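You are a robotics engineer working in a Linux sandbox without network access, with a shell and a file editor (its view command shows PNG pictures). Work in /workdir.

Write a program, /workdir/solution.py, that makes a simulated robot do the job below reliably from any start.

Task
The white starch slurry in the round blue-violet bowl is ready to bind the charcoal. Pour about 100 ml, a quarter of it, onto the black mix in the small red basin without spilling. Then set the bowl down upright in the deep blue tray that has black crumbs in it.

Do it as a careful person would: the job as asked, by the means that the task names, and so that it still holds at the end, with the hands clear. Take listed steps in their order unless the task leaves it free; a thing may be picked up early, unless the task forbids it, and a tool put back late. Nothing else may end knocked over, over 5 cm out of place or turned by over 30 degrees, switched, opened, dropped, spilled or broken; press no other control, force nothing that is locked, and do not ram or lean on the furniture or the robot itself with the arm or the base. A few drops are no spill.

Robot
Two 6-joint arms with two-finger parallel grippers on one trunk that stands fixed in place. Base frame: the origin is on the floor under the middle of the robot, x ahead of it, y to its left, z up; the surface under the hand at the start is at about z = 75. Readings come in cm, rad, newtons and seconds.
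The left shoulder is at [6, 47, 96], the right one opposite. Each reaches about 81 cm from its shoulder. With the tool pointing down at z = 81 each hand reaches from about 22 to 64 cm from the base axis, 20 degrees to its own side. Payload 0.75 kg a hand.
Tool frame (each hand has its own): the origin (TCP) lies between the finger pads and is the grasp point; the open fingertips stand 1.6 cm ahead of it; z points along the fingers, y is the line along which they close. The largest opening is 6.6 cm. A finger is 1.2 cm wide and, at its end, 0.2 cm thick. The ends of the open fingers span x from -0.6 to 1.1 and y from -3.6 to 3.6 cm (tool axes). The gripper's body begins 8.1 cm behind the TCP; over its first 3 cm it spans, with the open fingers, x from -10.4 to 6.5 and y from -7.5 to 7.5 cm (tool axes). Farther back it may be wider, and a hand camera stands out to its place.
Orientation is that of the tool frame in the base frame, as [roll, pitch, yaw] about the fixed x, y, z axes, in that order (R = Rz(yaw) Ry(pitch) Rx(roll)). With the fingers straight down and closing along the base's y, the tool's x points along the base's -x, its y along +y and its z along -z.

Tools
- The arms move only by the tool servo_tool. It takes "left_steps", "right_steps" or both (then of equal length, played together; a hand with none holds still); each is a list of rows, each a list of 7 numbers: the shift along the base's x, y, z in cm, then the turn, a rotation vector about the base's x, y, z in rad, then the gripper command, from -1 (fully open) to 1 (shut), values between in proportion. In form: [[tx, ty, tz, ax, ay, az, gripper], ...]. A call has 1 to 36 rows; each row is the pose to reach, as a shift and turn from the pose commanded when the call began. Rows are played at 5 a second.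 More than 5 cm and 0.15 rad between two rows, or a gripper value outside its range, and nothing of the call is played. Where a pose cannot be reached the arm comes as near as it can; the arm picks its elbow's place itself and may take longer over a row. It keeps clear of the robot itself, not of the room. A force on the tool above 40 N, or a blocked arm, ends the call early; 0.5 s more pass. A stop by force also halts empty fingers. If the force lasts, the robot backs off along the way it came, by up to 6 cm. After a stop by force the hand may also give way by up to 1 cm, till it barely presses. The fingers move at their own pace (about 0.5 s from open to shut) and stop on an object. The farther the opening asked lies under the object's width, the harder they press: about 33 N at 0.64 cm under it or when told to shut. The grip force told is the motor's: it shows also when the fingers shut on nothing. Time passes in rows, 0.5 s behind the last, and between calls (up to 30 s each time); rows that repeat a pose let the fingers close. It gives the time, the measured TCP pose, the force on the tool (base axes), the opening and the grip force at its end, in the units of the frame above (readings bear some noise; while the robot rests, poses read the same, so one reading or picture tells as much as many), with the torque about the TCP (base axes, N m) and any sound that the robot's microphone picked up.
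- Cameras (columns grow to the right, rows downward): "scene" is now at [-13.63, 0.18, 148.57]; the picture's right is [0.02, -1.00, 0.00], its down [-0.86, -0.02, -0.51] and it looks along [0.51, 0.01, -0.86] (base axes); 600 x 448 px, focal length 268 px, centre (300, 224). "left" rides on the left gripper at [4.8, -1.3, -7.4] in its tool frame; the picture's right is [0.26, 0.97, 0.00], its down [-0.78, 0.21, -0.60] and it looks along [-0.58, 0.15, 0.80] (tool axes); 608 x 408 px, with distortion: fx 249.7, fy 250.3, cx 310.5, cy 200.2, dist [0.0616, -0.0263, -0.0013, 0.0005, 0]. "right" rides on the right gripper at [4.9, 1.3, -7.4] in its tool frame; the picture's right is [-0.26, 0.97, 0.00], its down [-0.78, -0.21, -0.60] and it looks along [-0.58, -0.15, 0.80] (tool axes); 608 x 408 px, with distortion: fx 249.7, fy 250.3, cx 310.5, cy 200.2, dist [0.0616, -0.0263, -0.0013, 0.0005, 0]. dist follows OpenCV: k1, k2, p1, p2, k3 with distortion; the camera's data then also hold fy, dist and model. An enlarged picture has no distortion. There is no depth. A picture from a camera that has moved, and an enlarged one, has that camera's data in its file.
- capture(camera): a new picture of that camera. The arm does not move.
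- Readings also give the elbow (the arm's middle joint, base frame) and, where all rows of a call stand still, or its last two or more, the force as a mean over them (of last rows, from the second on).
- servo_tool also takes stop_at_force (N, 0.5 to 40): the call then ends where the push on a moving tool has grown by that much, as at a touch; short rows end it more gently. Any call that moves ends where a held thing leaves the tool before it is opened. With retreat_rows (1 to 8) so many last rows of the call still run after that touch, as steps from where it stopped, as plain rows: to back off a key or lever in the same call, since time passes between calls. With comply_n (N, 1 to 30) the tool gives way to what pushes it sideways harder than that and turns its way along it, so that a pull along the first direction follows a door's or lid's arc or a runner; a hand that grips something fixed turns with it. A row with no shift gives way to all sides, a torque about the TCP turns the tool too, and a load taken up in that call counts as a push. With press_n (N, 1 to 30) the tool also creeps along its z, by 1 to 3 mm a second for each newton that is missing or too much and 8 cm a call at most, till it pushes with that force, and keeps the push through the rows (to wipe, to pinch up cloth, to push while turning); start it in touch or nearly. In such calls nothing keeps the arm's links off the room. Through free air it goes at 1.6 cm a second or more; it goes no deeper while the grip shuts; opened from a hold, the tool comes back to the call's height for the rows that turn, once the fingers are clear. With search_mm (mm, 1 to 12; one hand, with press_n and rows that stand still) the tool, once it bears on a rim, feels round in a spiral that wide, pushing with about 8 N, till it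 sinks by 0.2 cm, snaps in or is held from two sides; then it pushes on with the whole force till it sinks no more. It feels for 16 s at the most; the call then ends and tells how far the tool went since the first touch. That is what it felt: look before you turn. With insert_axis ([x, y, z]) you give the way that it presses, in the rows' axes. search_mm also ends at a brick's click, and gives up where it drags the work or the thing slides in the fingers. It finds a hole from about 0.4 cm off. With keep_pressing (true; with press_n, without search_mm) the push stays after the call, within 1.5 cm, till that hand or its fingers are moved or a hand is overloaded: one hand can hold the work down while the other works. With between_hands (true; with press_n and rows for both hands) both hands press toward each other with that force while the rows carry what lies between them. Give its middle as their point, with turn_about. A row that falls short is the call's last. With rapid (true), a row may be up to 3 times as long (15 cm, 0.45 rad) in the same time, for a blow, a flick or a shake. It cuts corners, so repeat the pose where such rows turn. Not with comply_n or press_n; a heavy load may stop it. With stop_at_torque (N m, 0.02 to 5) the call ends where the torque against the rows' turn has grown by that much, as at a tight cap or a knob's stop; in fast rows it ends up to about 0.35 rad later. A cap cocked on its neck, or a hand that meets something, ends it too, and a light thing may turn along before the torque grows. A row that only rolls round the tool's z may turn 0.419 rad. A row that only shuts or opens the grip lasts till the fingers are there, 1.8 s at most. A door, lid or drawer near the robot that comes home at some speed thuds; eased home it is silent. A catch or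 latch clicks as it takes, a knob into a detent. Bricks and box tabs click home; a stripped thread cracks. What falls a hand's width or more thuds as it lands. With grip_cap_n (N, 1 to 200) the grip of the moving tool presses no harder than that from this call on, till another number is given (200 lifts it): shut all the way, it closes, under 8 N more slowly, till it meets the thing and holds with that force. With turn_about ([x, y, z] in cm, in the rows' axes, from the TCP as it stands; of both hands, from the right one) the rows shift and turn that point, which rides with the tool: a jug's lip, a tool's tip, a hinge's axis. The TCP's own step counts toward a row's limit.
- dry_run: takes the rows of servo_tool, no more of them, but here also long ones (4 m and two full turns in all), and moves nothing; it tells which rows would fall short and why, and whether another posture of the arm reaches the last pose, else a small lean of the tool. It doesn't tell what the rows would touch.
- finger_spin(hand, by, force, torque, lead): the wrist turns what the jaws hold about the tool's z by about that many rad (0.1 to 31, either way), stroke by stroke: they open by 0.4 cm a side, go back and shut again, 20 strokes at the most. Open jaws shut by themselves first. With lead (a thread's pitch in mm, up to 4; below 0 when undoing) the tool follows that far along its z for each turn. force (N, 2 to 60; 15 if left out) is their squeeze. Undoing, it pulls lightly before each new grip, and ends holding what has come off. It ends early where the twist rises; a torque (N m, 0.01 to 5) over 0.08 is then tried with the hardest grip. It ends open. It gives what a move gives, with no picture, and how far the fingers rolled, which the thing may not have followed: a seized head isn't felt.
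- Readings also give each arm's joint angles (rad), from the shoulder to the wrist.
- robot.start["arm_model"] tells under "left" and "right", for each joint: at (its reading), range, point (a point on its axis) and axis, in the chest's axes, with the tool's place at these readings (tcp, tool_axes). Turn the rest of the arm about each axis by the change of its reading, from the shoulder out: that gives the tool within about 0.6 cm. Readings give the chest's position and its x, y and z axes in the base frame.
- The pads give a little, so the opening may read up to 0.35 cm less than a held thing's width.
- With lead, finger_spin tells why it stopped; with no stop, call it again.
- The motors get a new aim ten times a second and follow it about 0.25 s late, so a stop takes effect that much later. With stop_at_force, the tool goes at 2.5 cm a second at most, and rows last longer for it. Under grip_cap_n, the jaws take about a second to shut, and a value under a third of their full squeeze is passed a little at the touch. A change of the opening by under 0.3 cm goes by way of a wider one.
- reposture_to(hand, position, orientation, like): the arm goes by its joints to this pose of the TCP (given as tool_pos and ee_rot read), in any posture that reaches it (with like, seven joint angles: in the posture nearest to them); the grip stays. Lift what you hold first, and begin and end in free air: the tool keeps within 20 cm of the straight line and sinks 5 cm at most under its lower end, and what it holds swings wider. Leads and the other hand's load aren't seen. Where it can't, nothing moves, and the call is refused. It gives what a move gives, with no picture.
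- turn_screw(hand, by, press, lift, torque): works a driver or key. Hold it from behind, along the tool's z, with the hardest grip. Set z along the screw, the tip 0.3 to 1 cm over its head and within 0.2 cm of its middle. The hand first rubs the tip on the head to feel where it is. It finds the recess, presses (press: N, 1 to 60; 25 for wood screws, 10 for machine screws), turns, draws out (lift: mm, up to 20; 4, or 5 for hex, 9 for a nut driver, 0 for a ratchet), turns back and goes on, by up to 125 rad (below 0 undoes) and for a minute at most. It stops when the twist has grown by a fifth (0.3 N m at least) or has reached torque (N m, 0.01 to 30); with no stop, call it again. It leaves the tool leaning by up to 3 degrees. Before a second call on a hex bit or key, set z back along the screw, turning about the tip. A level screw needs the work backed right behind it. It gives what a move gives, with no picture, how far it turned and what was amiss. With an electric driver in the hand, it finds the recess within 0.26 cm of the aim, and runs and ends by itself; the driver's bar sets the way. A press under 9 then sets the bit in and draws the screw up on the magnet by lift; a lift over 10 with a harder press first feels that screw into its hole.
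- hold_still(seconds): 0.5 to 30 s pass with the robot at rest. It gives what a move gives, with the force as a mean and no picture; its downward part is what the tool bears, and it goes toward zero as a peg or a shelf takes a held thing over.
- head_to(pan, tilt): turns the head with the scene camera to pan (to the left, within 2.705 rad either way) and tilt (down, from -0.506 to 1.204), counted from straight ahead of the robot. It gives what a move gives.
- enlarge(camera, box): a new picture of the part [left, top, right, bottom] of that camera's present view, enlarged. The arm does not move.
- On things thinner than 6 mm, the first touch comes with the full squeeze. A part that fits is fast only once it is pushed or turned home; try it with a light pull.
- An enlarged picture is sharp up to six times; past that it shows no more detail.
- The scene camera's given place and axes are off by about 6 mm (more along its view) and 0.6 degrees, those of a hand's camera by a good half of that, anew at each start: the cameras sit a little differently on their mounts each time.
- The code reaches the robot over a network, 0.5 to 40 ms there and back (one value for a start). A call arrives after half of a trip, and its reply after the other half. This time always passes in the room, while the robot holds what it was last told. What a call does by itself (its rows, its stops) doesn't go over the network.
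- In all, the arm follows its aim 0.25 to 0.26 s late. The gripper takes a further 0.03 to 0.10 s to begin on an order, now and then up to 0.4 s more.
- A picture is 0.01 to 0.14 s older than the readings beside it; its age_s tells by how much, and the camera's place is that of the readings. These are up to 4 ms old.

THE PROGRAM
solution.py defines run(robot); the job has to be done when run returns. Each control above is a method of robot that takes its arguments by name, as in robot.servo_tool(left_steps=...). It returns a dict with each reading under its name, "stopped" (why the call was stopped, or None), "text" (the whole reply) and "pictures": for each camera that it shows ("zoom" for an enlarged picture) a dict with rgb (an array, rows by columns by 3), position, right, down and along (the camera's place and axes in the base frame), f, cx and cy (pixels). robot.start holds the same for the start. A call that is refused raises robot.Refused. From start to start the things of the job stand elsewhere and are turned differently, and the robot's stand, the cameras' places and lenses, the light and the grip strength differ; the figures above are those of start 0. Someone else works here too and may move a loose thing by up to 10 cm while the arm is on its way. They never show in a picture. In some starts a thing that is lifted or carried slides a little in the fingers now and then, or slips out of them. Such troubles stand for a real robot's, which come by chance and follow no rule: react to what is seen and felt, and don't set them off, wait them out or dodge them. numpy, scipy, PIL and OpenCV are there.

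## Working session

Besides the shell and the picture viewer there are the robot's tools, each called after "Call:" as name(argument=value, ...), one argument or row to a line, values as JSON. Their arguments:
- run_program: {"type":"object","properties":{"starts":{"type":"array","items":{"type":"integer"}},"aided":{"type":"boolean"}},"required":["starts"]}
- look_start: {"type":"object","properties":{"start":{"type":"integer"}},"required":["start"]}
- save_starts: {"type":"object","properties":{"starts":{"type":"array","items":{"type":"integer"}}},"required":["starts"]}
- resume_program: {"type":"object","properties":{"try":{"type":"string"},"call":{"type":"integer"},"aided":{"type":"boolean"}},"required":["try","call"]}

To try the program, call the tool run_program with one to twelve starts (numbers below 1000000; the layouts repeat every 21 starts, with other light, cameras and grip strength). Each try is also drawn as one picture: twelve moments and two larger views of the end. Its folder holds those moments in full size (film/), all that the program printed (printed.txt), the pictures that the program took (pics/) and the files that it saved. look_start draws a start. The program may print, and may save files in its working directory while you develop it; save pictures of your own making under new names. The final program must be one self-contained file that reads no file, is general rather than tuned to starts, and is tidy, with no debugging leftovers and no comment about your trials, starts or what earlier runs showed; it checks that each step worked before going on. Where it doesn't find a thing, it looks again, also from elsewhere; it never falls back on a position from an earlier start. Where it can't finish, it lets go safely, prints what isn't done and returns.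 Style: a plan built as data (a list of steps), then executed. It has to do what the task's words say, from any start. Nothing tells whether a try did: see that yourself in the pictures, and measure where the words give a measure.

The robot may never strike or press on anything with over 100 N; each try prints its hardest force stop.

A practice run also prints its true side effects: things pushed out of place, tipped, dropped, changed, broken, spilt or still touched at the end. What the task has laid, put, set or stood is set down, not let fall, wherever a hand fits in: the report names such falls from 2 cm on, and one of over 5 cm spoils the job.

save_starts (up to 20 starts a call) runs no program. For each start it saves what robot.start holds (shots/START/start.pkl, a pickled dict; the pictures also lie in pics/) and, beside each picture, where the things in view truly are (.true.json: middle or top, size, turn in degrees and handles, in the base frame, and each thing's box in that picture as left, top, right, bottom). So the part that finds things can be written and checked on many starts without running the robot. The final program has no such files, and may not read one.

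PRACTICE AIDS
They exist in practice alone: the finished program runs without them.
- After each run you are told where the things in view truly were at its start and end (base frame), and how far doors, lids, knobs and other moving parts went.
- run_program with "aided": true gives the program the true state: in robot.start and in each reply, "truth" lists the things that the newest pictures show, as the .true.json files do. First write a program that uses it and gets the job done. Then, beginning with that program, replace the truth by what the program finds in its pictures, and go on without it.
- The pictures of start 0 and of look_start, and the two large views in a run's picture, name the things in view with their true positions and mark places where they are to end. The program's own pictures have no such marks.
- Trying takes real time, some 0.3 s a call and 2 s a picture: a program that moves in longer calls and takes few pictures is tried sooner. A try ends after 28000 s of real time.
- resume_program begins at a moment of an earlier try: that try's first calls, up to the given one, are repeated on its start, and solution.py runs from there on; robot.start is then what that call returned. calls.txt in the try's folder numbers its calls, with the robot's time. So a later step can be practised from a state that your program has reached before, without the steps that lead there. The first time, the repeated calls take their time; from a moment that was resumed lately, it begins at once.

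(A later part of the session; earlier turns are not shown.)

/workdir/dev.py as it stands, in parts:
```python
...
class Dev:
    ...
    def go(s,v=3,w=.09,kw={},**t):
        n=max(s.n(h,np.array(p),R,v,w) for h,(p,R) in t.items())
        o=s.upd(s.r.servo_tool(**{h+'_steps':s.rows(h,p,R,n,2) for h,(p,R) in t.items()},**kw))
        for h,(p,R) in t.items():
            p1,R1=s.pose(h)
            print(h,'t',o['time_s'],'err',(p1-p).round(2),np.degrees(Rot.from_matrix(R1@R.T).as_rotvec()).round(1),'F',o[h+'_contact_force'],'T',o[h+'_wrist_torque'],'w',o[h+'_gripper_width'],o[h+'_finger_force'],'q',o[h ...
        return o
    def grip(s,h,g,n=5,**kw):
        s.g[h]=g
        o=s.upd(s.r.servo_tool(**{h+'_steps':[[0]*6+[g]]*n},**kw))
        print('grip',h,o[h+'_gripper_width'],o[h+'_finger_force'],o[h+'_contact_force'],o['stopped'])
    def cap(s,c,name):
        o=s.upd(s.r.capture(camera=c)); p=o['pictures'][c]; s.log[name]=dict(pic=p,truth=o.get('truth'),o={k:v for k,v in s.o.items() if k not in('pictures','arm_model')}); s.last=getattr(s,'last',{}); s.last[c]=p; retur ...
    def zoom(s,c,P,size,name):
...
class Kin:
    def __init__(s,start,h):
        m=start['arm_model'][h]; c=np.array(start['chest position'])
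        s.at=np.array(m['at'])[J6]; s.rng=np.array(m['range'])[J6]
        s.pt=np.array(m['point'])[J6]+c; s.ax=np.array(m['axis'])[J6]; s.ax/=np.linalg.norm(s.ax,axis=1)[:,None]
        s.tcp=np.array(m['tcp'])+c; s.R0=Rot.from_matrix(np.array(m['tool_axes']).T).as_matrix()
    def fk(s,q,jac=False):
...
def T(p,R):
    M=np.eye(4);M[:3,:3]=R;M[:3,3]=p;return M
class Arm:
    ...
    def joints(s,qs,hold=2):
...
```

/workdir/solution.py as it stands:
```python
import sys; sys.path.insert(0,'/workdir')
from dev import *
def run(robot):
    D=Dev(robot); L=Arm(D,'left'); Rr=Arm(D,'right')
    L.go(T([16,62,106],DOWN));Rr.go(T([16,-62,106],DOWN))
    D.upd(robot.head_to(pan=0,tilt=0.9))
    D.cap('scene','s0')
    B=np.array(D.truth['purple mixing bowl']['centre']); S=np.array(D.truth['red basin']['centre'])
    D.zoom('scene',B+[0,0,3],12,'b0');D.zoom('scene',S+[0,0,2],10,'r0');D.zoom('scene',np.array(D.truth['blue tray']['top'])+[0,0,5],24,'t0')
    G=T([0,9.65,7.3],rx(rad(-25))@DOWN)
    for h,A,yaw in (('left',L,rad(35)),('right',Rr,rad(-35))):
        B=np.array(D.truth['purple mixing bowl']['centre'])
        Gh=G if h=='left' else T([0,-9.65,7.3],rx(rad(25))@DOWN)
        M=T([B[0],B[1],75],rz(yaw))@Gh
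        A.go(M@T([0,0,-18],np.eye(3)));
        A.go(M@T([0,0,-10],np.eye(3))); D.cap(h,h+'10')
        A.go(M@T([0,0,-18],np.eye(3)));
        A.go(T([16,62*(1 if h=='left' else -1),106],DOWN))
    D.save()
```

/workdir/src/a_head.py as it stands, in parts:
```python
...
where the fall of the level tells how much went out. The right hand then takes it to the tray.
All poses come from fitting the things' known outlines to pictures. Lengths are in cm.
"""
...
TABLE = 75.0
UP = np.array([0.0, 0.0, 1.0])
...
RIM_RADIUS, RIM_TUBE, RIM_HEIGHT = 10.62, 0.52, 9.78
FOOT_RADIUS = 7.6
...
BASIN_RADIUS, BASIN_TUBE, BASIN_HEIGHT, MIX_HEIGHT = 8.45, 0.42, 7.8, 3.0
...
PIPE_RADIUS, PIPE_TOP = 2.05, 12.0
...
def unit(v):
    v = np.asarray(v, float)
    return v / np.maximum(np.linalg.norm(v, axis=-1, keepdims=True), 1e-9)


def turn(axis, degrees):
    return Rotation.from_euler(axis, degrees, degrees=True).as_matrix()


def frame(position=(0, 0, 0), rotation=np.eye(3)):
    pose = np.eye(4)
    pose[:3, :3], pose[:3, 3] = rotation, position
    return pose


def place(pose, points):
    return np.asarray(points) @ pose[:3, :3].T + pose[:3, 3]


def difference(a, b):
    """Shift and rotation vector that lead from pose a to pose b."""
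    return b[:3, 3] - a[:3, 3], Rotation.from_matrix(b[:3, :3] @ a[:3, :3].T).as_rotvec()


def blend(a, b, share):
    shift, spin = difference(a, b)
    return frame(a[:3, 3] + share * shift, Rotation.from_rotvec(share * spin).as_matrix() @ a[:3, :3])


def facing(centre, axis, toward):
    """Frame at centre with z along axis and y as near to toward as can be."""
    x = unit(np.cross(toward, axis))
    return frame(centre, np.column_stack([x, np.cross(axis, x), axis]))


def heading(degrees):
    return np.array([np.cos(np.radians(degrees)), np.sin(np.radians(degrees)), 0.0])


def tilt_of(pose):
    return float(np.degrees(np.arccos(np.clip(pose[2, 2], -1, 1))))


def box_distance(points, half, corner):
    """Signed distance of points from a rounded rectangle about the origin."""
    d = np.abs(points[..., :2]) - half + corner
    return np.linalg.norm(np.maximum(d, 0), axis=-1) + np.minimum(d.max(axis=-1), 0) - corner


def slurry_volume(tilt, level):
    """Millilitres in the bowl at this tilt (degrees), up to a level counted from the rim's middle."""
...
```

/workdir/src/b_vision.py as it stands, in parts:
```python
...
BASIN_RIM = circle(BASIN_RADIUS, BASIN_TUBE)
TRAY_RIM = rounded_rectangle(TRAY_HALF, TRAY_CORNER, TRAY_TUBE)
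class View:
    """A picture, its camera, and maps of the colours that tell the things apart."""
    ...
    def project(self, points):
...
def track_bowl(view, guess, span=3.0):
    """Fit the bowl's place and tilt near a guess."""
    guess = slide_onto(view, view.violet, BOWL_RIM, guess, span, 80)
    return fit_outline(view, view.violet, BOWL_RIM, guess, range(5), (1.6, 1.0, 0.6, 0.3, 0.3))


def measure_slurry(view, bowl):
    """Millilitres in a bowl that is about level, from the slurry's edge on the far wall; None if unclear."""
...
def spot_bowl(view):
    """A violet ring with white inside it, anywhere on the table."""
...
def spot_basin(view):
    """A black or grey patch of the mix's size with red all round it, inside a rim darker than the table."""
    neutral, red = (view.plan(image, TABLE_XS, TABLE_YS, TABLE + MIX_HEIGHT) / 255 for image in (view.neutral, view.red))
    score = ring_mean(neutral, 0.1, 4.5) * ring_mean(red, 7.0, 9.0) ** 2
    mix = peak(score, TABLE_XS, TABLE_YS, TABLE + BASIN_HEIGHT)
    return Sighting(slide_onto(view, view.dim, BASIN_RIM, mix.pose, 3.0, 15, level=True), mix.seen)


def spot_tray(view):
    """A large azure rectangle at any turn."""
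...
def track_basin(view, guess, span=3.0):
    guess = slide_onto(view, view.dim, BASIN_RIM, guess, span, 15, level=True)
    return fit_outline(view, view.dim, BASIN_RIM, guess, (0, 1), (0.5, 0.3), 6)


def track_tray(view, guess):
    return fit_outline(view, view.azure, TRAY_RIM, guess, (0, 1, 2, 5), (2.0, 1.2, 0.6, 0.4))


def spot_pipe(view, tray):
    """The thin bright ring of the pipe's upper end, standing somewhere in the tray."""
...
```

```bash
cd /workdir; cat > src/c_robot.py <<'E'
# ---------------------------------------------------------------- the robot

class Trouble(Exception):
    """A step did not work out; the hands are to be freed and the plan made anew."""


JOINTS = [0, 1, 3, 4, 5, 6]
JOINT_PLAY = np.array([4, 17, 8, 4, 5, 4]) * 1e-3   # how far friction holds each joint behind its command
WIDEST = 6.6
FINGERS_DOWN = np.diag([-1.0, 1.0, -1.0])


class Arm:
    """Kinematics of one arm, and joint paths turned into servo rows that lead the joints' friction."""

    def __init__(self, start, side):
        model, chest = start["arm_model"][side], np.array(start["chest position"])
        self.side, self.sign = side, 1 if side == "left" else -1
        self.home = np.array(model["at"])[JOINTS]
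        self.limits = np.array(model["range"])[JOINTS]
        self.pivots = np.array(model["point"])[JOINTS] + chest
        self.axes = unit(np.array(model["axis"])[JOINTS])
        self.tool = frame(model["tcp"] + chest, Rotation.from_matrix(np.transpose(model["tool_axes"])).as_matrix())
        self.shoulder = self.pivots[1]
        self.command, self.lead = self.home.copy(), np.zeros(6)
        self.opening = WIDEST
        self.read(start)

    def read(self, reply):
        self.angles = np.array(reply[self.side + "_joint angles"])[JOINTS]
        self.width = reply[self.side + "_gripper_width"]
        self.pose = self.forward(self.angles)[0]

    def forward(self, angles):
        """Tool pose and Jacobian at these joint angles."""
        chain, axes, pivots = np.eye(4), np.empty((6, 3)), np.empty((6, 3))
        turns = Rotation.from_rotvec(self.axes * (angles - self.home)[:, None]).as_matrix()
        for k, rotation in enumerate(turns):
            axes[k], pivots[k] = chain[:3, :3] @ self.axes[k], place(chain, self.pivots[k])
            chain = chain @ frame(self.pivots[k] - rotation @ self.pivots[k], rotation)
        pose = chain @ self.tool
        return pose, np.vstack([np.cross(axes, pose[:3, 3] - pivots).T, axes.T])

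    def solve(self, pose, angles):
        """Joint angles for a pose, found from a nearby posture; None if it is out of reach."""
        weights = np.repeat([1.0, 20.0], 3)
        low, high = self.limits.T
        for _ in range(30):
            reached, jacobian = self.forward(angles)
            error = np.concatenate(difference(reached, pose)) * weights
            if np.linalg.norm(error) < 0.02:
                return angles
            jacobian = jacobian * weights[:, None]
            step = np.linalg.solve(jacobian.T @ jacobian + 0.1 * np.eye(6), jacobian.T @ error)
            angles = np.clip(angles + step * min(1, 0.4 / np.abs(step).max()), low + 0.05, high - 0.05)
        return None

    def posture(self, pose):
        """Joint angles for a pose with the elbow up and the wrist bent down; None if there are none."""
        way = pose[:3, 3] - 20 * pose[:3, 2] - self.shoulder
        seed = np.array([-self.sign * np.arctan2(way[1], way[0]), 0.2, 1.5, 0.0, 1.2, 0.0])
        reached, jacobian = self.forward(seed)
        seed[5] = difference(reached, pose)[1] @ jacobian[3:, 5]
        angles = self.solve(pose, seed)
        return angles if angles is not None and angles[4] > 0.2 else None

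    def trace(self, poses, angles):
        """Joint angles along a run of poses; None if any is out of reach."""
        path = []
        for pose in poses:
            angles = self.solve(pose, angles)
            if angles is None or angles[4] < 0.12:
                return None
            path.append(angles)
        return path

    def commands(self, path):
        """Joint commands that take the joints along a path from where they stand."""
        lead, commands = self.lead, []
        for before, angles in zip([self.angles] + list(path), path):
            lead = np.clip(lead + 5 * (angles - before), -JOINT_PLAY, JOINT_PLAY)
            commands.append(self.command + angles - self.angles + lead - self.lead)
        return commands + commands[-1:] * 2

    def rows(self, commands):
        origin = self.forward(self.command)[0]
        return [[*map(float, np.concatenate(difference(origin, self.forward(command)[0]))), 1 - 2 * self.opening / WIDEST]
                for command in commands]

    def moved(self, command, reply):
        """Keep track of the command and of how far it is ahead of the joints."""
        before = self.angles
        self.read(reply)
        if reply["stopped"]:
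            self.command, self.lead = self.angles.copy(), np.zeros(6)
        else:
            self.lead = np.clip(self.lead + command - self.command - (self.angles - before), -JOINT_PLAY, JOINT_PLAY)
            self.command = command


def ease(count):
    return (1 - np.cos(np.linspace(0, np.pi, max(int(np.ceil(count)), 3) + 1)[1:])) / 2


def line(a, b, speed):
    """Poses, one for each row, from a to b at a mean speed in cm/s, starting and ending gently."""
    shift, spin = difference(a, b)
    length = max(np.linalg.norm(shift), 30 * np.linalg.norm(spin))
    return [blend(a, b, share) for share in ease(5 * length / speed + 2)]


class Body:
    """Both arms and the cameras."""

    def __init__(self, robot):
        self.robot = robot
        self.arms = {side: Arm(robot.start, side) for side in ("left", "right")}
        self.scene, self.correction = None, np.eye(4)

    def play(self, paths):
        """Run joint paths of equal length, given per arm."""
        commands = {arm: arm.commands(path) for arm, path in paths.items()}
        count = len(next(iter(commands.values())))
        for first in range(0, count, 36):
            parts = {arm: run[first:first + 36] for arm, run in commands.items()}
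            reply = self.robot.servo_tool(**{arm.side + "_steps": arm.rows(part) for arm, part in parts.items()})
            for arm, part in parts.items():
                arm.moved(part[-1], reply)
            if reply["stopped"]:
                raise Trouble(f"the arm was stopped: {reply['stopped']}")

    def follow(self, arm, poses):
        path = arm.trace(poses, arm.angles)
        if path is None:
            raise Trouble(f"the way is out of the {arm.side} arm's reach")
        self.play({arm: path})

    def move(self, arm, pose, speed):
        self.follow(arm, line(arm.pose, pose, speed))

    def swing(self, goals):
        """Take empty hands through free air to these joint angles."""
        count = max(np.abs((goal - arm.angles) * [1.3, 1.3, 1, 0.7, 0.7, 0.6]).max() for arm, goal in goals.items()) / 0.055
        self.play({arm: [arm.angles + share * (goal - arm.angles) for share in ease(count)]
                   for arm, goal in goals.items()})

    def set_fingers(self, arm, *openings):
        """Open or shut the fingers by way of these openings, with the arm still."""
        rows = []
        for arm.opening in openings:
            rows += arm.rows([arm.command] * 3)
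        arm.moved(arm.command, self.robot.servo_tool(**{arm.side + "_steps": rows}))

    def wait(self, seconds):
        reply = self.robot.hold_still(seconds=seconds)
        for arm in self.arms.values():
            arm.read(reply)

    def turn_head(self, pan, tilt):
        self.robot.head_to(pan=pan, tilt=tilt)
        self.correction = np.eye(4)

    def overview(self):
        self.scene = self.robot.capture(camera="scene")["pictures"]["scene"]
        return View(self.scene, self.correction)

    def close_up(self, point, radius):
        """An enlarged scene picture of the ball of this radius about a point."""
        whole = View(self.scene, self.correction)
        half = radius * whole.focal[0] / ((point - whole.eye) @ whole.axes[2]) * whole.size / whole.size[1]
        half = np.minimum(half, whole.size / 2)
        middle = np.clip(whole.project(point), half, whole.size - half)
        reply = self.robot.enlarge(camera="scene", box=[*map(float, middle - half), *map(float, middle + half)])
        return View(reply["pictures"]["zoom"], self.correction)

    def hand_view(self, arm):
        return View(self.robot.capture(camera=arm.side)["pictures"][arm.side])


E
cat > src/d_job.py <<'E'
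# ---------------------------------------------------------------- the job

FULL_ML, DOSE_ML, SHORT_ML = 400.0, 100.0, 12.0
GRIP_LEAN = 25.0                                  # the fingers lie along the wall and the flared lip
GRIP = frame([0, 9.65, -2.5], turn("x", -GRIP_LEAN) @ FINGERS_DOWN)
GRIPS = (GRIP, GRIP @ frame(rotation=turn("z", 180)))
AJAR, RELEASE = 4.6, 3.2                          # finger openings on the way to the rim and off it
HOLDING_WIDTH = (0.25, 1.4)
POUR_CLEARANCE = 10.5                             # of the bowl's foot above the table, over the basin
POUR_HEAD, POUR_SECONDS = 0.0, 8.0
HEAD_POSES = [(0.0, 0.9), (0.3, 0.8), (-0.3, 0.8), (0.0, 1.15)]

Pour = namedtuple("Pour", "aim way")


def back(pose, distance):
    """A tool pose drawn back along the fingers."""
    return pose @ frame([0, 0, -distance])


def raised(pose, height):
    return frame(height * UP) @ pose


def upright(centre, way, height=0.0):
    """The bowl standing level with its foot this far above the table, gripped on the side `way`."""
    return facing([centre[0], centre[1], TABLE + RIM_HEIGHT + height], UP, way)


def tipped(basin, pour, tilt):
    """The bowl tilted over the basin; from upright over its middle, the lip draws back to the aim."""
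    rotation = facing(basin[:3, 3], UP, pour.way)[:3, :3] @ turn("x", tilt)
    lip, foot = np.array([0, -RIM_RADIUS - RIM_TUBE, 0]), np.array([0, -FOOT_RADIUS, -RIM_HEIGHT])
    centre = basin[:3, 3] + pour.aim + pour.way * (1.5 - 0.25 * max(30 - tilt, 0)) - rotation @ lip
    centre[2] = TABLE + POUR_CLEARANCE - (rotation @ foot)[2]
    return frame(centre, rotation)


def brimming_tilt(volume):
    """The tilt at which the bowl keeps just this much."""
    tilts = np.arange(70.0, 30.0, -0.5)
    kept = [slurry_volume(t, RIM_TUBE + POUR_HEAD - RIM_RADIUS * np.sin(np.radians(t))) for t in tilts]
    return float(np.interp(volume, kept, tilts))


def hand_points(opening):
    """Points on the fingers' backs and the gripper's body, in the tool frame."""
    fingers = [[x, side * (opening / 2 + thick), z] for side in (1, -1) for x in (-1, 1)
               for thick, z in ((0.3, 1.6), (1.2, 0), (2.1, -1.5), (3, -3), (3.7, -4.5), (3.7, -6.5))]
    body = [[x, y, -8.1] for x in np.linspace(-10.4, 6.5, 8) for y in np.linspace(-7.5, 7.5, 7)]
    return np.array(fingers + body)


def rim_gap(points, outline, pose):
    rim = place(pose, outline.points)
    return np.linalg.norm(points[:, None] - rim[None], axis=-1).min() - outline.tube


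class Job:
    """What is known of the table, and the steps that work on it."""

    def __init__(self, robot):
        self.body = Body(robot)
        self.bowl = self.basin = self.tray = self.pipe = None
        self.holder = self.grip = None      # the arm at the bowl, and its tool's pose in the bowl's frame
        self.rest = None                    # where the bowl last stood
        self.full = None                    # the first reading of the level, in ml
        self.poured, self.tilt_reached, self.pours = 0.0, None, 0

    # ---- looking

    def survey(self):
        """With the hands out of the way, find all things and read the slurry's level."""
        self.park()
        for pan, tilt in HEAD_POSES:
            self.body.turn_head(pan, tilt)
            missing = [name for name, find in (("bowl", self.find_standing_bowl), ("basin", self.find_basin),
                                               ("tray", self.find_tray)) if not find()]
            if not missing:
                return
        raise Trouble("not found: " + ", ".join(missing))

    def find_standing_bowl(self):
        guess = spot_bowl(self.body.overview())
        if guess.seen < 0.3:
            return False
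        view = self.body.close_up(guess.pose[:3, 3] - UP, 11.5)
        bowl = track_bowl(view, guess.pose)
        level = measure_slurry(view, bowl.pose) if bowl.seen > 0.7 else None
        if level is None:
            return False
        error = TABLE + RIM_HEIGHT - bowl.pose[2, 3]
        self.body.correction = raised(self.body.correction, error)
        self.bowl = self.rest = raised(bowl.pose, error)
        self.full = self.full or level
        self.poured = self.full - level
        note("level", level, self.poured, tilt_of(self.bowl), error)
        return True

    def find_basin(self):
        guess = spot_basin(self.body.overview())
        return guess.seen > 0.45 and self.check_basin(guess.pose)

    def check_basin(self, guess):
        basin = track_basin(self.body.close_up(guess[:3, 3], 12), guess)
        note("basin", basin.pose[:3, 3], basin.seen)
        if basin.seen > 0.4:
            self.basin = basin.pose
        return basin.seen > 0.4

    def find_tray(self):
        guess = spot_tray(self.body.overview())
        return guess.seen > 0.35 and self.check_tray(guess.pose)

    def check_tray(self, guess):
        """Fit the tray near a guess. The pipe, where it is hidden, keeps its place in the tray."""
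        view = self.body.close_up(guess[:3, 3], 21)
        tray = track_tray(view, guess)
        if tray.seen < 0.35:
            note("tray unseen", tray.seen)
            return False
        pipe = spot_pipe(view, tray.pose)
        note("tray", tray.pose[:3, 3], tray.seen, "pipe", pipe.pose[:3, 3], pipe.seen)
        if pipe.seen > 0.35:
            self.pipe = pipe.pose[:3, 3]
        elif self.pipe is not None:
            self.pipe = place(tray.pose @ np.linalg.inv(self.tray), self.pipe)
        self.tray = tray.pose
        return True

    def see_held_bowl(self):
        """Measure where the bowl is, and with that how it lies in the hand."""
        arm = self.holder
        self.check_hold()
        guess = arm.pose @ np.linalg.inv(self.grip)
        view = self.body.close_up(guess[:3, 3], 14)
        for span in (3.0, 7.0):
            bowl = track_bowl(view, guess, span)
            if bowl.seen > 0.3:
                self.bowl = facing(bowl.pose[:3, 3], bowl.pose[:3, 2], arm.pose[:3, 3] - bowl.pose[:3, 3])
                self.grip = np.linalg.inv(self.bowl) @ arm.pose
                note("held", self.bowl[:3, 3], "tilt", tilt_of(self.bowl), "seen", bowl.seen, "grip", self.grip[:3, 3], np.degrees(difference(self.nominal, self.grip)[1]), "w", arm.width)
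                return view
        raise Trouble("the bowl is not to be seen in the hand")

    def check_hold(self):
        if not HOLDING_WIDTH[0] < self.holder.width < HOLDING_WIDTH[1]:
            raise Trouble("the fingers do not hold the rim")

    # ---- choosing

    def hand_room(self, tool, opening):
        """Least gap between the hand and the other things, at the rim and on the way there."""
        points = np.vstack([place(back(tool, d), hand_points(opening)) for d in (0, 2, 4)])
        gaps = [rim_gap(points, BASIN_RIM, self.basin), rim_gap(points, TRAY_RIM, self.tray)]
        if self.pipe is not None:
            away = points - self.pipe
            gaps.append(np.hypot(np.maximum(np.hypot(*away.T[:2]) - PIPE_RADIUS, 0), np.maximum(away[:, 2], 0)).min())
        return min(gaps)

    def stance_cost(self, arm, bowl, grip, opening):
        """How awkward it is to hold the bowl at this place; inf if it can't be done."""
        tool = bowl @ grip
        room = self.hand_room(tool, opening)
        angles = arm.posture(tool) if room > 0.8 else None
        if angles is None or arm.trace([back(tool, 10), raised(tool, 15)], angles) is None:
            return np.inf
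        to_camera = unit((self.body.scene["position"] - bowl[:3, 3]) * [1, 1, 0])
        return (2 * max(3 - room, 0) + 4 * max(0.8 - angles[2], 0) + 6 * max(0.55 - angles[4], 0)
                + 0.5 * abs(angles[3]) + max(abs(angles[5]) - 1.2, 0) + 3 * max(bowl[:3, 1] @ to_camera, 0) ** 2)

    def choose_way(self, arm, centre, grip, opening, height=0.0):
        """The best side to hold the bowl by at this place, with its cost."""
        ways = [heading(a) for a in range(0, 360, 10)]
        costs = [self.stance_cost(arm, upright(centre, way, height), grip, opening) for way in ways]
        return min(costs), ways[int(np.argmin(costs))]

    def choose_pour(self):
        """Tip across the scene camera's view if the arm allows; else more from the shoulder's side."""
        arm = self.body.arms["left"]
        homeward = unit((arm.shoulder - self.basin[:3, 3]) * [1, 1, 0])
        for short, bearing, bend in ((1, 90, 0.7), (1.5, 100, 0.6), (2, 110, 0.5), (2.5, 120, 0.4), (2.5, 135, 0.3), (3, 150, 0.15)):
            pour = Pour(short * homeward, heading(bearing))
            tools = [tipped(self.basin, pour, tilt) @ self.grip for tilt in range(0, 51, 10)]
            first = arm.posture(tools[0])
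            path = None if first is None else arm.trace(tools, first)
            if path is not None and min(angles[2] for angles in path) > bend:
                note("pour way", short, bearing)
                return pour
        raise Trouble("the basin is out of reach for pouring")

    def free_spot(self):
        """The place on the table nearest to where the bowl stood that is clear of basin and tray."""
        steps = np.arange(-20, 20.1, 1.0)
        spots = self.rest[:3, 3] + np.array([[x, y, 0] for x in steps for y in steps])
        room = np.minimum(np.linalg.norm((spots - self.basin[:3, 3])[:, :2], axis=1) - BASIN_RADIUS,
                          box_distance(place(np.linalg.inv(self.tray), spots), TRAY_HALF, TRAY_CORNER)) - RIM_RADIUS
        off_middle = np.maximum(box_distance(spots - [43.5, 4, 0], np.array([10, 9]), 0), 0)
        cost = np.linalg.norm(spots - self.rest[:3, 3], axis=1) + 10 * np.maximum(3.5 - room, 0) + 3 * off_middle
        return spots[np.argmin(cost)]

    def tray_spot(self):
        """The place in the tray that leaves the bowl most room between the walls and the pipe."""
        local = np.array([[x, y, 0] for x in np.arange(-10, 10.01, 0.1) for y in np.arange(-5, 5.01, 0.1)])
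        spots = place(self.tray, local)
        room = -box_distance(local, TRAY_FLOOR_HALF, 2.0) - FOOT_RADIUS
        if self.pipe is not None:
            room = np.minimum(room, np.linalg.norm((spots - self.pipe)[:, :2], axis=1) - PIPE_RADIUS - RIM_RADIUS - RIM_TUBE)
        best = np.argmax(room - 0.02 * np.linalg.norm(local, axis=1))
        if room[best] < 0:
            raise Trouble("there is no room for the bowl in the tray")
        note("spot", local[best], room[best])
        return spots[best]

    # ---- moving

    def park(self):
        goals = {arm: arm.posture(frame([16, 62 * arm.sign, 106], FINGERS_DOWN)) for arm in self.body.arms.values()}
        goals = {arm: goal for arm, goal in goals.items() if np.abs(goal - arm.angles).max() > 0.15}
        if goals:
            self.body.swing(goals)

    def carry(self, bowl, speed):
        """Move the held bowl straight to a pose."""
        start = self.holder.pose @ np.linalg.inv(self.grip)
        self.body.follow(self.holder, [pose @ self.grip for pose in line(start, bowl, speed)])
        self.check_hold()

    def take(self, side):
        """Bring the open fingers over the rim, line them up by the hand's camera and shut them."""
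        arm, body = self.body.arms[side], self.body
        for _ in range(4):
            self.nominal = grip = GRIP
            cost, way = self.choose_way(arm, self.bowl[:3, 3], grip, AJAR)
            if cost == np.inf:
                raise Trouble(f"the {side} hand can't get at the bowl")
            note("way", side, np.degrees(np.arctan2(way[1], way[0])), cost)
            tool = upright(self.bowl[:3, 3], way) @ grip
            arm.opening = WIDEST
            body.swing({arm: arm.posture(raised(tool, 15))})
            body.move(arm, back(tool, 9), 10)
            view = body.hand_view(arm)
            seen = track_bowl(view, upright(self.bowl[:3, 3], way), 4.5)
            note("hand sees", seen.pose[:3, 3] - self.bowl[:3, 3], np.degrees(seen.pose[:2, 2]), seen.seen)
            if seen.seen > 0.35:
                break
            body.move(arm, raised(tool, 15), 12)
            self.survey()
        else:
            raise Trouble("the hand's camera does not find the bowl")
        tool = facing(seen.pose[:3, 3], seen.pose[:3, 2], way) @ grip
        arm.opening = AJAR
        self.holder, self.grip = arm, grip
        body.move(arm, back(tool, 5), 8)
        body.move(arm, tool, 5)
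        body.move(arm, tool, 5)
        body.set_fingers(arm, 2.0, 0, 0)
        self.see_held_bowl()

    def lift(self):
        """Raise the bowl a little and see that it came along."""
        level = facing(self.bowl[:3, 3], UP, self.bowl[:3, 1])
        self.carry(raised(level, 4.5), 4)
        self.see_held_bowl()
        if self.bowl[2, 3] - level[2, 3] < 1.0 or tilt_of(self.bowl) > 14:
            raise Trouble("the bowl hangs badly in the fingers")

    def carry_level(self, centre, way, height):
        """Rise to this height above the table if the bowl is lower, then go over to a place."""
        here = self.holder.pose @ np.linalg.inv(self.grip)
        if here[2, 3] < TABLE + RIM_HEIGHT + height - 1:
            self.carry(upright(here[:3, 3], here[:3, 1], height), 7)
        self.carry(upright(centre, way, height), 9)

    def tip(self, pour, start, end, rate):
        """Tilt the bowl over the basin at a rate in degrees a second, from wherever it now is."""
        shift, spin = difference(tipped(self.basin, pour, start) @ self.grip, self.holder.pose)
        tools = []
        for share in ease(5 * abs(end - start) / rate + 2):
            tool = tipped(self.basin, pour, start + share * (end - start)) @ self.grip
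            tools.append(frame(tool[:3, 3] + (1 - share) * shift,
                               Rotation.from_rotvec((1 - share) * spin).as_matrix() @ tool[:3, :3]))
        self.body.follow(self.holder, tools)
        self.see_held_bowl()

    def pour(self):
        """Tilt until the bowl can keep only what is to stay in it, let the rest run, and right it."""
        self.find_basin()
        pour = self.choose_pour()
        over = tipped(self.basin, pour, 0)
        self.carry_level(over[:3, 3], pour.way, POUR_CLEARANCE)
        self.see_held_bowl()
        brim = brimming_tilt(FULL_ML - self.poured)
        goal = brimming_tilt(FULL_ML - DOSE_ML)
        if self.tilt_reached is not None:
            goal += self.tilt_reached - brim
        self.tip(pour, 0, 30, 12)
        if not (self.check_basin(self.basin) or self.find_basin()):
            raise Trouble("the basin is not to be seen under the bowl")
        self.tip(pour, tilt_of(self.bowl), brim - 3, 6)
        self.pours += 1
        self.tip(pour, tilt_of(self.bowl), goal - 1, 2)
        for _ in range(4):
            if tilt_of(self.bowl) > goal - 0.2:
                break
            self.tip(pour, tilt_of(self.bowl), goal, 1)
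        note("goal", goal)
        for _ in range(4):
            self.body.wait(POUR_SECONDS / 4)
            self.see_held_bowl()
        self.tilt_reached = tilt_of(self.bowl)
        self.tip(pour, self.tilt_reached, 32, 10)
        self.body.wait(1.5)
        self.tip(pour, tilt_of(self.bowl), 0, 12)

    def lower(self, centre, way, floor, heights):
        """Let the bowl down by stages, setting it right at each, until it stands on the floor."""
        for height in heights:
            for _ in range(3):
                goal = upright(centre, way, floor + height)
                self.carry(goal, 5)
                self.see_held_bowl()
                if np.linalg.norm((self.bowl - goal)[:2, 3]) < 0.25 + 0.12 * height:
                    break
        for _ in range(3):
            self.carry(upright(centre, way, floor - 1.2), 2.5)
            self.see_held_bowl()
            if self.bowl[2, 3] < TABLE + RIM_HEIGHT + floor + 0.5 and tilt_of(self.bowl) < 3:
                return
        raise Trouble("the bowl does not come to stand")

    def put_back(self):
        self.find_basin()
        self.find_tray()
        centre = self.free_spot()
        cost, way = self.choose_way(self.holder, centre, self.nominal, RELEASE)
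        self.carry_level(centre, way, POUR_CLEARANCE)
        self.lower(centre, way, 0, (2.0,))

    def put_in_tray(self):
        self.find_tray()
        centre = self.tray_spot()
        floor = self.tray[2, 3] - TRAY_HEIGHT + TRAY_FLOOR - TABLE
        cost, way = self.choose_way(self.holder, centre, self.nominal, RELEASE, floor)
        note("way", np.degrees(np.arctan2(way[1], way[0])), cost)
        self.carry_level(centre, way, PIPE_TOP + 2)
        self.see_held_bowl()
        if not (self.check_tray(self.tray) or self.find_tray()):
            raise Trouble("the tray is not to be seen under the bowl")
        self.lower(self.tray_spot(), way, floor, (7.0, 3.0, 1.0))

    def let_go(self):
        arm = self.holder
        self.body.set_fingers(arm, 1.6, RELEASE)
        self.holder = None
        self.body.move(arm, back(arm.pose, 8), 6)
        self.body.move(arm, raised(arm.pose, 8), 12)

    def check_result(self):
        local = place(np.linalg.inv(self.tray), self.bowl[:3, 3])
        note("result", local, tilt_of(self.bowl), self.poured)


E
cat > src/e_plan.py <<'E'
# ---------------------------------------------------------------- the plan

Step = namedtuple("Step", "what action arguments", defaults=[()])

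LOOK = [Step("look over the table", Job.survey)]
POUR = [Step("grip the rim with the left hand", Job.take, ("left",)),
        Step("lift the bowl", Job.lift),
        Step("pour over the basin", Job.pour),
        Step("put the bowl back on the table", Job.put_back),
        Step("let go", Job.let_go),
        Step("read the level", Job.survey)]
STOW = [Step("grip the rim with the right hand", Job.take, ("right",)),
        Step("lift the bowl", Job.lift),
        Step("set the bowl in the tray", Job.put_in_tray),
        Step("let go", Job.let_go),
        Step("look at the result", Job.survey),
        Step("check", Job.check_result)]


def run(robot):
    job = Job(robot)
    for step in LOOK + POUR + STOW:
        note("==", step.what)
        step.action(job, *step.arguments)
E
cat > src/z_dev.py <<'E'


# ---- development harness
import pickle as _pk, traceback as _tb, builtins as _bi
_log = open("notes.txt", "w")
_state = dict(t=0.0, n=0, truth={}, pics=[])
def note(*a):
    f = lambda v: np.array2string(np.asarray(v, float), precision=2, suppress_small=True, separator=",") if isinstance(v, (np.ndarray, float, np.floating)) else str(v)
    extra = ""
    b = _state["truth"].get("purple mixing bowl")
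    if a[0] in ("held", "level") and b: extra = f" || true {b['centre']} tilt {b['tilt']}"
    _log.write(f"{_state['t']:6.1f} #{_state['n']} " + " ".join(map(f, a)) + extra + "\n"); _log.flush()
class _Spy:
    def __init__(s, r): s._r = r; s.start = r.start; s.Refused = r.Refused
    def __getattr__(s, k):
        def call(**kw):
            o = getattr(s._r, k)(**kw); _state["n"] += 1; _state["t"] = o.get("time_s", _state["t"])
            for t in o.get("truth") or []: _state["truth"][t["name"]] = t
            if o.get("stopped"): note("STOPPED", o["stopped"], o["text"][:300])
            if "sound" in o.get("text", "") or "heard" in o.get("text", ""): note("SOUND", [l for l in o["text"].splitlines() if "sound" in l or "heard" in l])
            for c, p in o.get("pictures", {}).items(): _state["pics"].append(dict(n=_state["n"], t=_state["t"], cam=c, pic=p, truth=o.get("truth")))
            return o
        return call
_run = run
def run(robot):
    try: _run(_Spy(robot))
    except Exception: note(_tb.format_exc()); print("CRASH", _tb.format_exc().splitlines()[-1])
    _pk.dump(_state["pics"], open("pics.pkl", "wb"))
E
cat > build.sh <<'E'
cat src/a_head.py src/b_vision.py src/c_robot.py src/d_job.py src/e_plan.py $1 src/z_dev.py > solution.py
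python3 -c "import ast;ast.parse(open('solution.py').read())"
E
sh build.sh; df -h /workdir | tail -1
```

```text
/dev/vda        252G  1.8G   80G   3% /
```

Call:
run_program(
  starts=[4],
  aided=true,
)

```text
start 4: the program ran to its end; ended at 137 s after 83 calls; force stops 0; side effects: bowl is still touched; picture: runs/011_start4/film.png
truly, at the start (base frame, cm): purple mixing bowl middle [47.0, 2.0, 80.1], turned 90.0 degrees; red basin middle [49.7, 37.8, 79.1], turned -53.0 degrees; blue tray top [41.9, -35.7, 75.4], turned 79.0 degrees; deep blue tray middle [41.9, -35.7, 78.0], turned 79.0 degrees; steel pipe mould middle [40.3, -41.8, 81.2], turned -178.0 degrees
truly, at the end (base frame, cm): purple mixing bowl middle [47.4, 0.6, 94.2], turned 74.0 degrees; red basin middle [49.7, 37.8, 79.1], turned -53.0 degrees; blue tray top [41.9, -35.7, 75.4], turned 79.0 degrees; deep blue tray middle [41.9, -35.7, 78.0], turned 79.0 degrees; steel pipe mould middle [40.3, -41.8, 81.2], turned -178.0 degrees; charcoal lump middle [77.7, -13.3, 75.4], turned 90.0 degrees; low brown carton middle [43.3, 67.5, 79.7], turned 90.0 degrees; starch lump middle [81.6, 1.9, 75.4], turned -120.0 degrees
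CRASH <run_path>.Trouble: the way is out of the right arm's reach
```

```bash
cd /workdir && cat runs/011_start4/notes.txt && cat src/a_head.py && cat build.sh
```

```text
   0.0 #0 == look over the table
  12.2 #5 level 409.41 0. 0.69 0.6 || true [47.0, 2.0, 80.1] tilt 0
  12.2 #7 basin [50.23,37.4 ,82.8 ] 0.48
  12.2 #9 tray [ 42.28,-36.09, 80.1 ] 0.95 pipe [ 40.58,-42.19, 86.6 ] 0.84
  12.2 #9 == grip the rim with the left hand
  12.2 #9 way left 70. 0.23
  24.0 #13 hand sees [-1.37, 1.19,-0.91] [-0.5 ,-3.37] 0.41
  32.7 #18 held [47.21, 2.18,84.73] tilt 0.82 seen 0.93 grip [-0.  , 9.81,-2.81] [ 2.23, 1.11,-7.49] w 0.63 || true [46.8, 2.6, 80.2] tilt 0
  32.7 #18 == lift the bowl
  35.3 #20 held [46.82, 2.76,86.75] tilt 3.9 seen 0.88 grip [ 0.  , 9.71,-2.85] [ 0.24, 1.65,-6.54] w 0.62 || true [46.4, 3.4, 82.1] tilt 3
  35.3 #20 == pour over the basin
  35.3 #22 basin [50.23,37.43,82.8 ] 0.5
  35.3 #22 pour way 1 90
  44.1 #25 held [49.31,42.89,96.63] tilt 3.31 seen 0.88 grip [ 0.  , 9.81,-3.05] [-1.06, 3.64,-5.88] w 0.62 || true [49.3, 43.6, 91.5] tilt 3
  48.1 #27 held [49.29,48.99,98.16] tilt 28.45 seen 0.82 grip [ 0.  , 9.69,-2.85] [-0.2 , 3.06,-3.5 ] w 0.62 || true [49.0, 51.8, 93.5] tilt 28
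  48.1 #28 basin [50.27,37.41,82.8 ] 0.5
  51.2 #30 held [49.39,47.88,98.5 ] tilt 37.68 seen 0.81 grip [ 0.  , 9.77,-2.81] [ 0.11, 2.43,-2.58] w 0.62 || true [49.2, 51.3, 94.2] tilt 37
  56.0 #32 held [49.29,47.09,98.07] tilt 43.63 seen 0.81 grip [ 0.  , 9.78,-2.65] [ 0.65, 2.2 ,-2.74] w 0.62 || true [49.0, 50.8, 94.2] tilt 43
  58.9 #34 held [49.28,46.85,98.05] tilt 44.94 seen 0.76 grip [-0.  , 9.76,-2.59] [ 0.63, 2.03,-2.22] w 0.63 || true [49.0, 50.7, 94.2] tilt 45
  60.7 #36 held [49.2 ,46.98,97.75] tilt 45.38 seen 0.79 grip [ 0.  , 9.81,-2.65] [ 0.7 , 2.04,-2.31] w 0.63 || true [48.9, 50.8, 93.9] tilt 45
  60.7 #36 goal 45.2
  63.3 #38 held [49.16,46.95,97.72] tilt 45.33 seen 0.79 grip [-0.  , 9.79,-2.57] [ 0.76, 1.86,-2.05] w 0.63 || true [48.9, 50.8, 93.9] tilt 45
  65.9 #40 held [49.12,46.93,97.7 ] tilt 45.34 seen 0.78 grip [-0.  , 9.78,-2.62] [ 0.74, 1.78,-1.83] w 0.63 || true [48.8, 50.8, 93.8] tilt 45
  68.5 #42 held [49.08,46.9 ,97.69] tilt 45.34 seen 0.78 grip [ 0.  , 9.78,-2.66] [ 0.74, 1.74,-1.61] w 0.63 || true [48.8, 50.8, 93.8] tilt 45
  71.1 #44 held [49.05,46.88,97.67] tilt 45.4 seen 0.79 grip [ 0.  , 9.76,-2.71] [ 0.67, 1.82,-1.72] w 0.63 || true [48.8, 50.8, 93.8] tilt 45
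  73.9 #46 held [49.52,48.68,98.19] tilt 32.93 seen 0.82 grip [-0.  , 9.79,-2.86] [ 0.12, 2.6 ,-3.3 ] w 0.63 || true [49.3, 51.8, 93.7] tilt 32
  80.1 #49 held [49.54,42.97,95.14] tilt 1.77 seen 0.85 grip [ 0.  , 9.84,-3.02] [-0.65, 3.42,-5.65] w 0.63 || true [49.4, 43.7, 90.0] tilt 1
  80.1 #49 == put the bowl back on the table
  80.1 #52 tray [ 42.27,-36.09, 80.13] 0.99 pipe [ 40.57,-42.19, 86.63] 0.85
  89.8 #55 held [47.53, 1.53,86.85] tilt 1.49 seen 0.93 grip [ 0.  , 9.7 ,-2.95] [ 0.2 , 2.21,-6.69] w 0.63 || true [47.0, 1.9, 82.3] tilt 2
  92.6 #57 held [47.54, 1.42,84.96] tilt 1.39 seen 0.93 grip [ 0.  , 9.66,-2.98] [ 0.65, 0.53,-5.96] w 0.62 || true [47.1, 1.7, 80.4] tilt 2
  92.6 #57 == let go
  99.6 #60 == read the level
 109.5 #65 level 332.54 76.86 0.7 0.6 || true [47.0, 1.6, 80.1] tilt 0
 109.5 #67 basin [50.24,37.42,82.8 ] 0.47
 109.5 #69 tray [ 42.28,-36.08, 80.11] 0.94 pipe [ 40.58,-42.18, 86.61] 0.85
 109.5 #69 == grip the rim with the right hand
 109.5 #69 way right -110. 1.69
 122.0 #73 hand sees [-0.41, 0.38,-0.76] [-2.75, 2.77] 0.64
 130.8 #78 held [47.64, 0.52,84.71] tilt 0.6 seen 0.71 grip [-0.  , 8.78,-2.58] [1.68,3.99,6.02] w 0.62 || true [47.3, 0.9, 80.1] tilt 0
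 130.8 #78 == lift the bowl
 133.4 #80 held [47.68, 0.23,87.23] tilt 2.43 seen 0.75 grip [ 0.  , 8.87,-2.59] [0.91,3.79,8.26] w 0.58 || true [47.2, 0.5, 82.6] tilt 3
 133.4 #80 == set the bowl in the tray
 133.4 #82 tray [ 42.3 ,-36.14, 80.07] 0.87 pipe [ 40.6 ,-42.24, 86.57] 0.83
 133.4 #82 spot [ 7.6,-3.2, 0. ] 1.2
 133.4 #82 way -70. 1.61
 137.1 #83 Traceback (most recent call last):
  File "solution.py", line 921, in run
    try: _run(_Spy(robot))
         ~~~~^^^^^^^^^^^^^
  File "solution.py", line 895, in run
    step.action(job, *step.arguments)
    ~~~~~~~~~~~^^^^^^^^^^^^^^^^^^^^^^
  File "solution.py", line 854, in put_in_tray
    self.carry_level(centre, way, PIPE_TOP + 2)
    ~~~~~~~~~~~~~~~~^^^^^^^^^^^^^^^^^^^^^^^^^^^
  File "solution.py", line 781, in carry_level
    self.carry(upright(centre, way, height), 9)
    ~~~~~~~~~~^^^^^^^^^^^^^^^^^^^^^^^^^^^^^^^^^
  File "solution.py", line 734, in carry
    self.body.follow(self.holder, [pose @ self.grip for pose in line(start, bowl, speed)])
    ~~~~~~~~~~~~~~~~^^^^^^^^^^^^^^^^^^^^^^^^^^^^^^^^^^^^^^^^^^^^^^^^^^^^^^^^^^^^^^^^^^^^^^
  File "solution.py", line 464, in follow
    raise Trouble(f"the way is out of the {arm.side} arm's reach")
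<run_path>.Trouble: the way is out of the right arm's reach

"""Pour a quarter of the slurry onto the charcoal mix, then stand the bowl in the deep blue tray.

The left hand pinches the bowl's rim, tips it over the basin and puts it back on the table,
where the fall of the level tells how much went out. The right hand then takes it to the tray.
All poses come from fitting the things' known outlines to pictures. Lengths are in cm.
"""
from collections import namedtuple

import cv2
import numpy as np
from scipy.ndimage import gaussian_filter1d
from scipy.optimize import least_squares
from scipy.spatial.transform import Rotation

TABLE = 75.0
UP = np.array([0.0, 0.0, 1.0])

# The bowl. Its frame lies in the middle of the rolled rim, z up, y toward the gripping hand.
RIM_RADIUS, RIM_TUBE, RIM_HEIGHT = 10.62, 0.52, 9.78
FOOT_RADIUS = 7.6
WALL_DEPTH = [-0.5, 0.0, 1.2, 3.0, 5.0, 7.0, 8.0, 8.6, 9.0, 9.15]
WALL_RADIUS = [10.6, 10.1, 9.65, 9.1, 8.5, 8.0, 7.72, 7.45, 7.1, 6.7]

BASIN_RADIUS, BASIN_TUBE, BASIN_HEIGHT, MIX_HEIGHT = 8.45, 0.42, 7.8, 3.0
TRAY_HALF, TRAY_CORNER, TRAY_TUBE = np.array([18.3, 14.15]), 2.6, 0.4
TRAY_FLOOR_HALF, TRAY_FLOOR, TRAY_HEIGHT = np.array([16.4, 12.2]), 0.4, 5.5
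PIPE_RADIUS, PIPE_TOP = 2.05, 12.0


# ---------------------------------------------------------------- geometry

def unit(v):
    v = np.asarray(v, float)
    return v / np.maximum(np.linalg.norm(v, axis=-1, keepdims=True), 1e-9)


def turn(axis, degrees):
    return Rotation.from_euler(axis, degrees, degrees=True).as_matrix()


def frame(position=(0, 0, 0), rotation=np.eye(3)):
    pose = np.eye(4)
    pose[:3, :3], pose[:3, 3] = rotation, position
    return pose


def place(pose, points):
    return np.asarray(points) @ pose[:3, :3].T + pose[:3, 3]


def difference(a, b):
    """Shift and rotation vector that lead from pose a to pose b."""
    return b[:3, 3] - a[:3, 3], Rotation.from_matrix(b[:3, :3] @ a[:3, :3].T).as_rotvec()


def blend(a, b, share):
    shift, spin = difference(a, b)
    return frame(a[:3, 3] + share * shift, Rotation.from_rotvec(share * spin).as_matrix() @ a[:3, :3])


def facing(centre, axis, toward):
    """Frame at centre with z along axis and y as near to toward as can be."""
    x = unit(np.cross(toward, axis))
    return frame(centre, np.column_stack([x, np.cross(axis, x), axis]))


def heading(degrees):
    return np.array([np.cos(np.radians(degrees)), np.sin(np.radians(degrees)), 0.0])


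def tilt_of(pose):
    return float(np.degrees(np.arccos(np.clip(pose[2, 2], -1, 1))))


def box_distance(points, half, corner):
    """Signed distance of points from a rounded rectangle about the origin."""
    d = np.abs(points[..., :2]) - half + corner
    return np.linalg.norm(np.maximum(d, 0), axis=-1) + np.minimum(d.max(axis=-1), 0) - corner


def slurry_volume(tilt, level):
    """Millilitres in the bowl at this tilt (degrees), up to a level counted from the rim's middle."""
    depth = np.linspace(WALL_DEPTH[0], WALL_DEPTH[-1], 400)
    radius = np.interp(depth, WALL_DEPTH, WALL_RADIUS)
    tilt = np.radians(max(tilt, 0.5))
    chord = np.clip((level + depth * np.cos(tilt)) / np.sin(tilt) / radius, -1, 1)
    area = radius ** 2 * (np.arccos(-chord) + chord * np.sqrt(1 - chord ** 2))
    return float(np.sum(area[1:] + area[:-1]) / 2 * (depth[1] - depth[0]))


cat src/a_head.py src/b_vision.py src/c_robot.py src/d_job.py src/e_plan.py $1 src/z_dev.py > solution.py
python3 -c "import ast;ast.parse(open('solution.py').read())"
```

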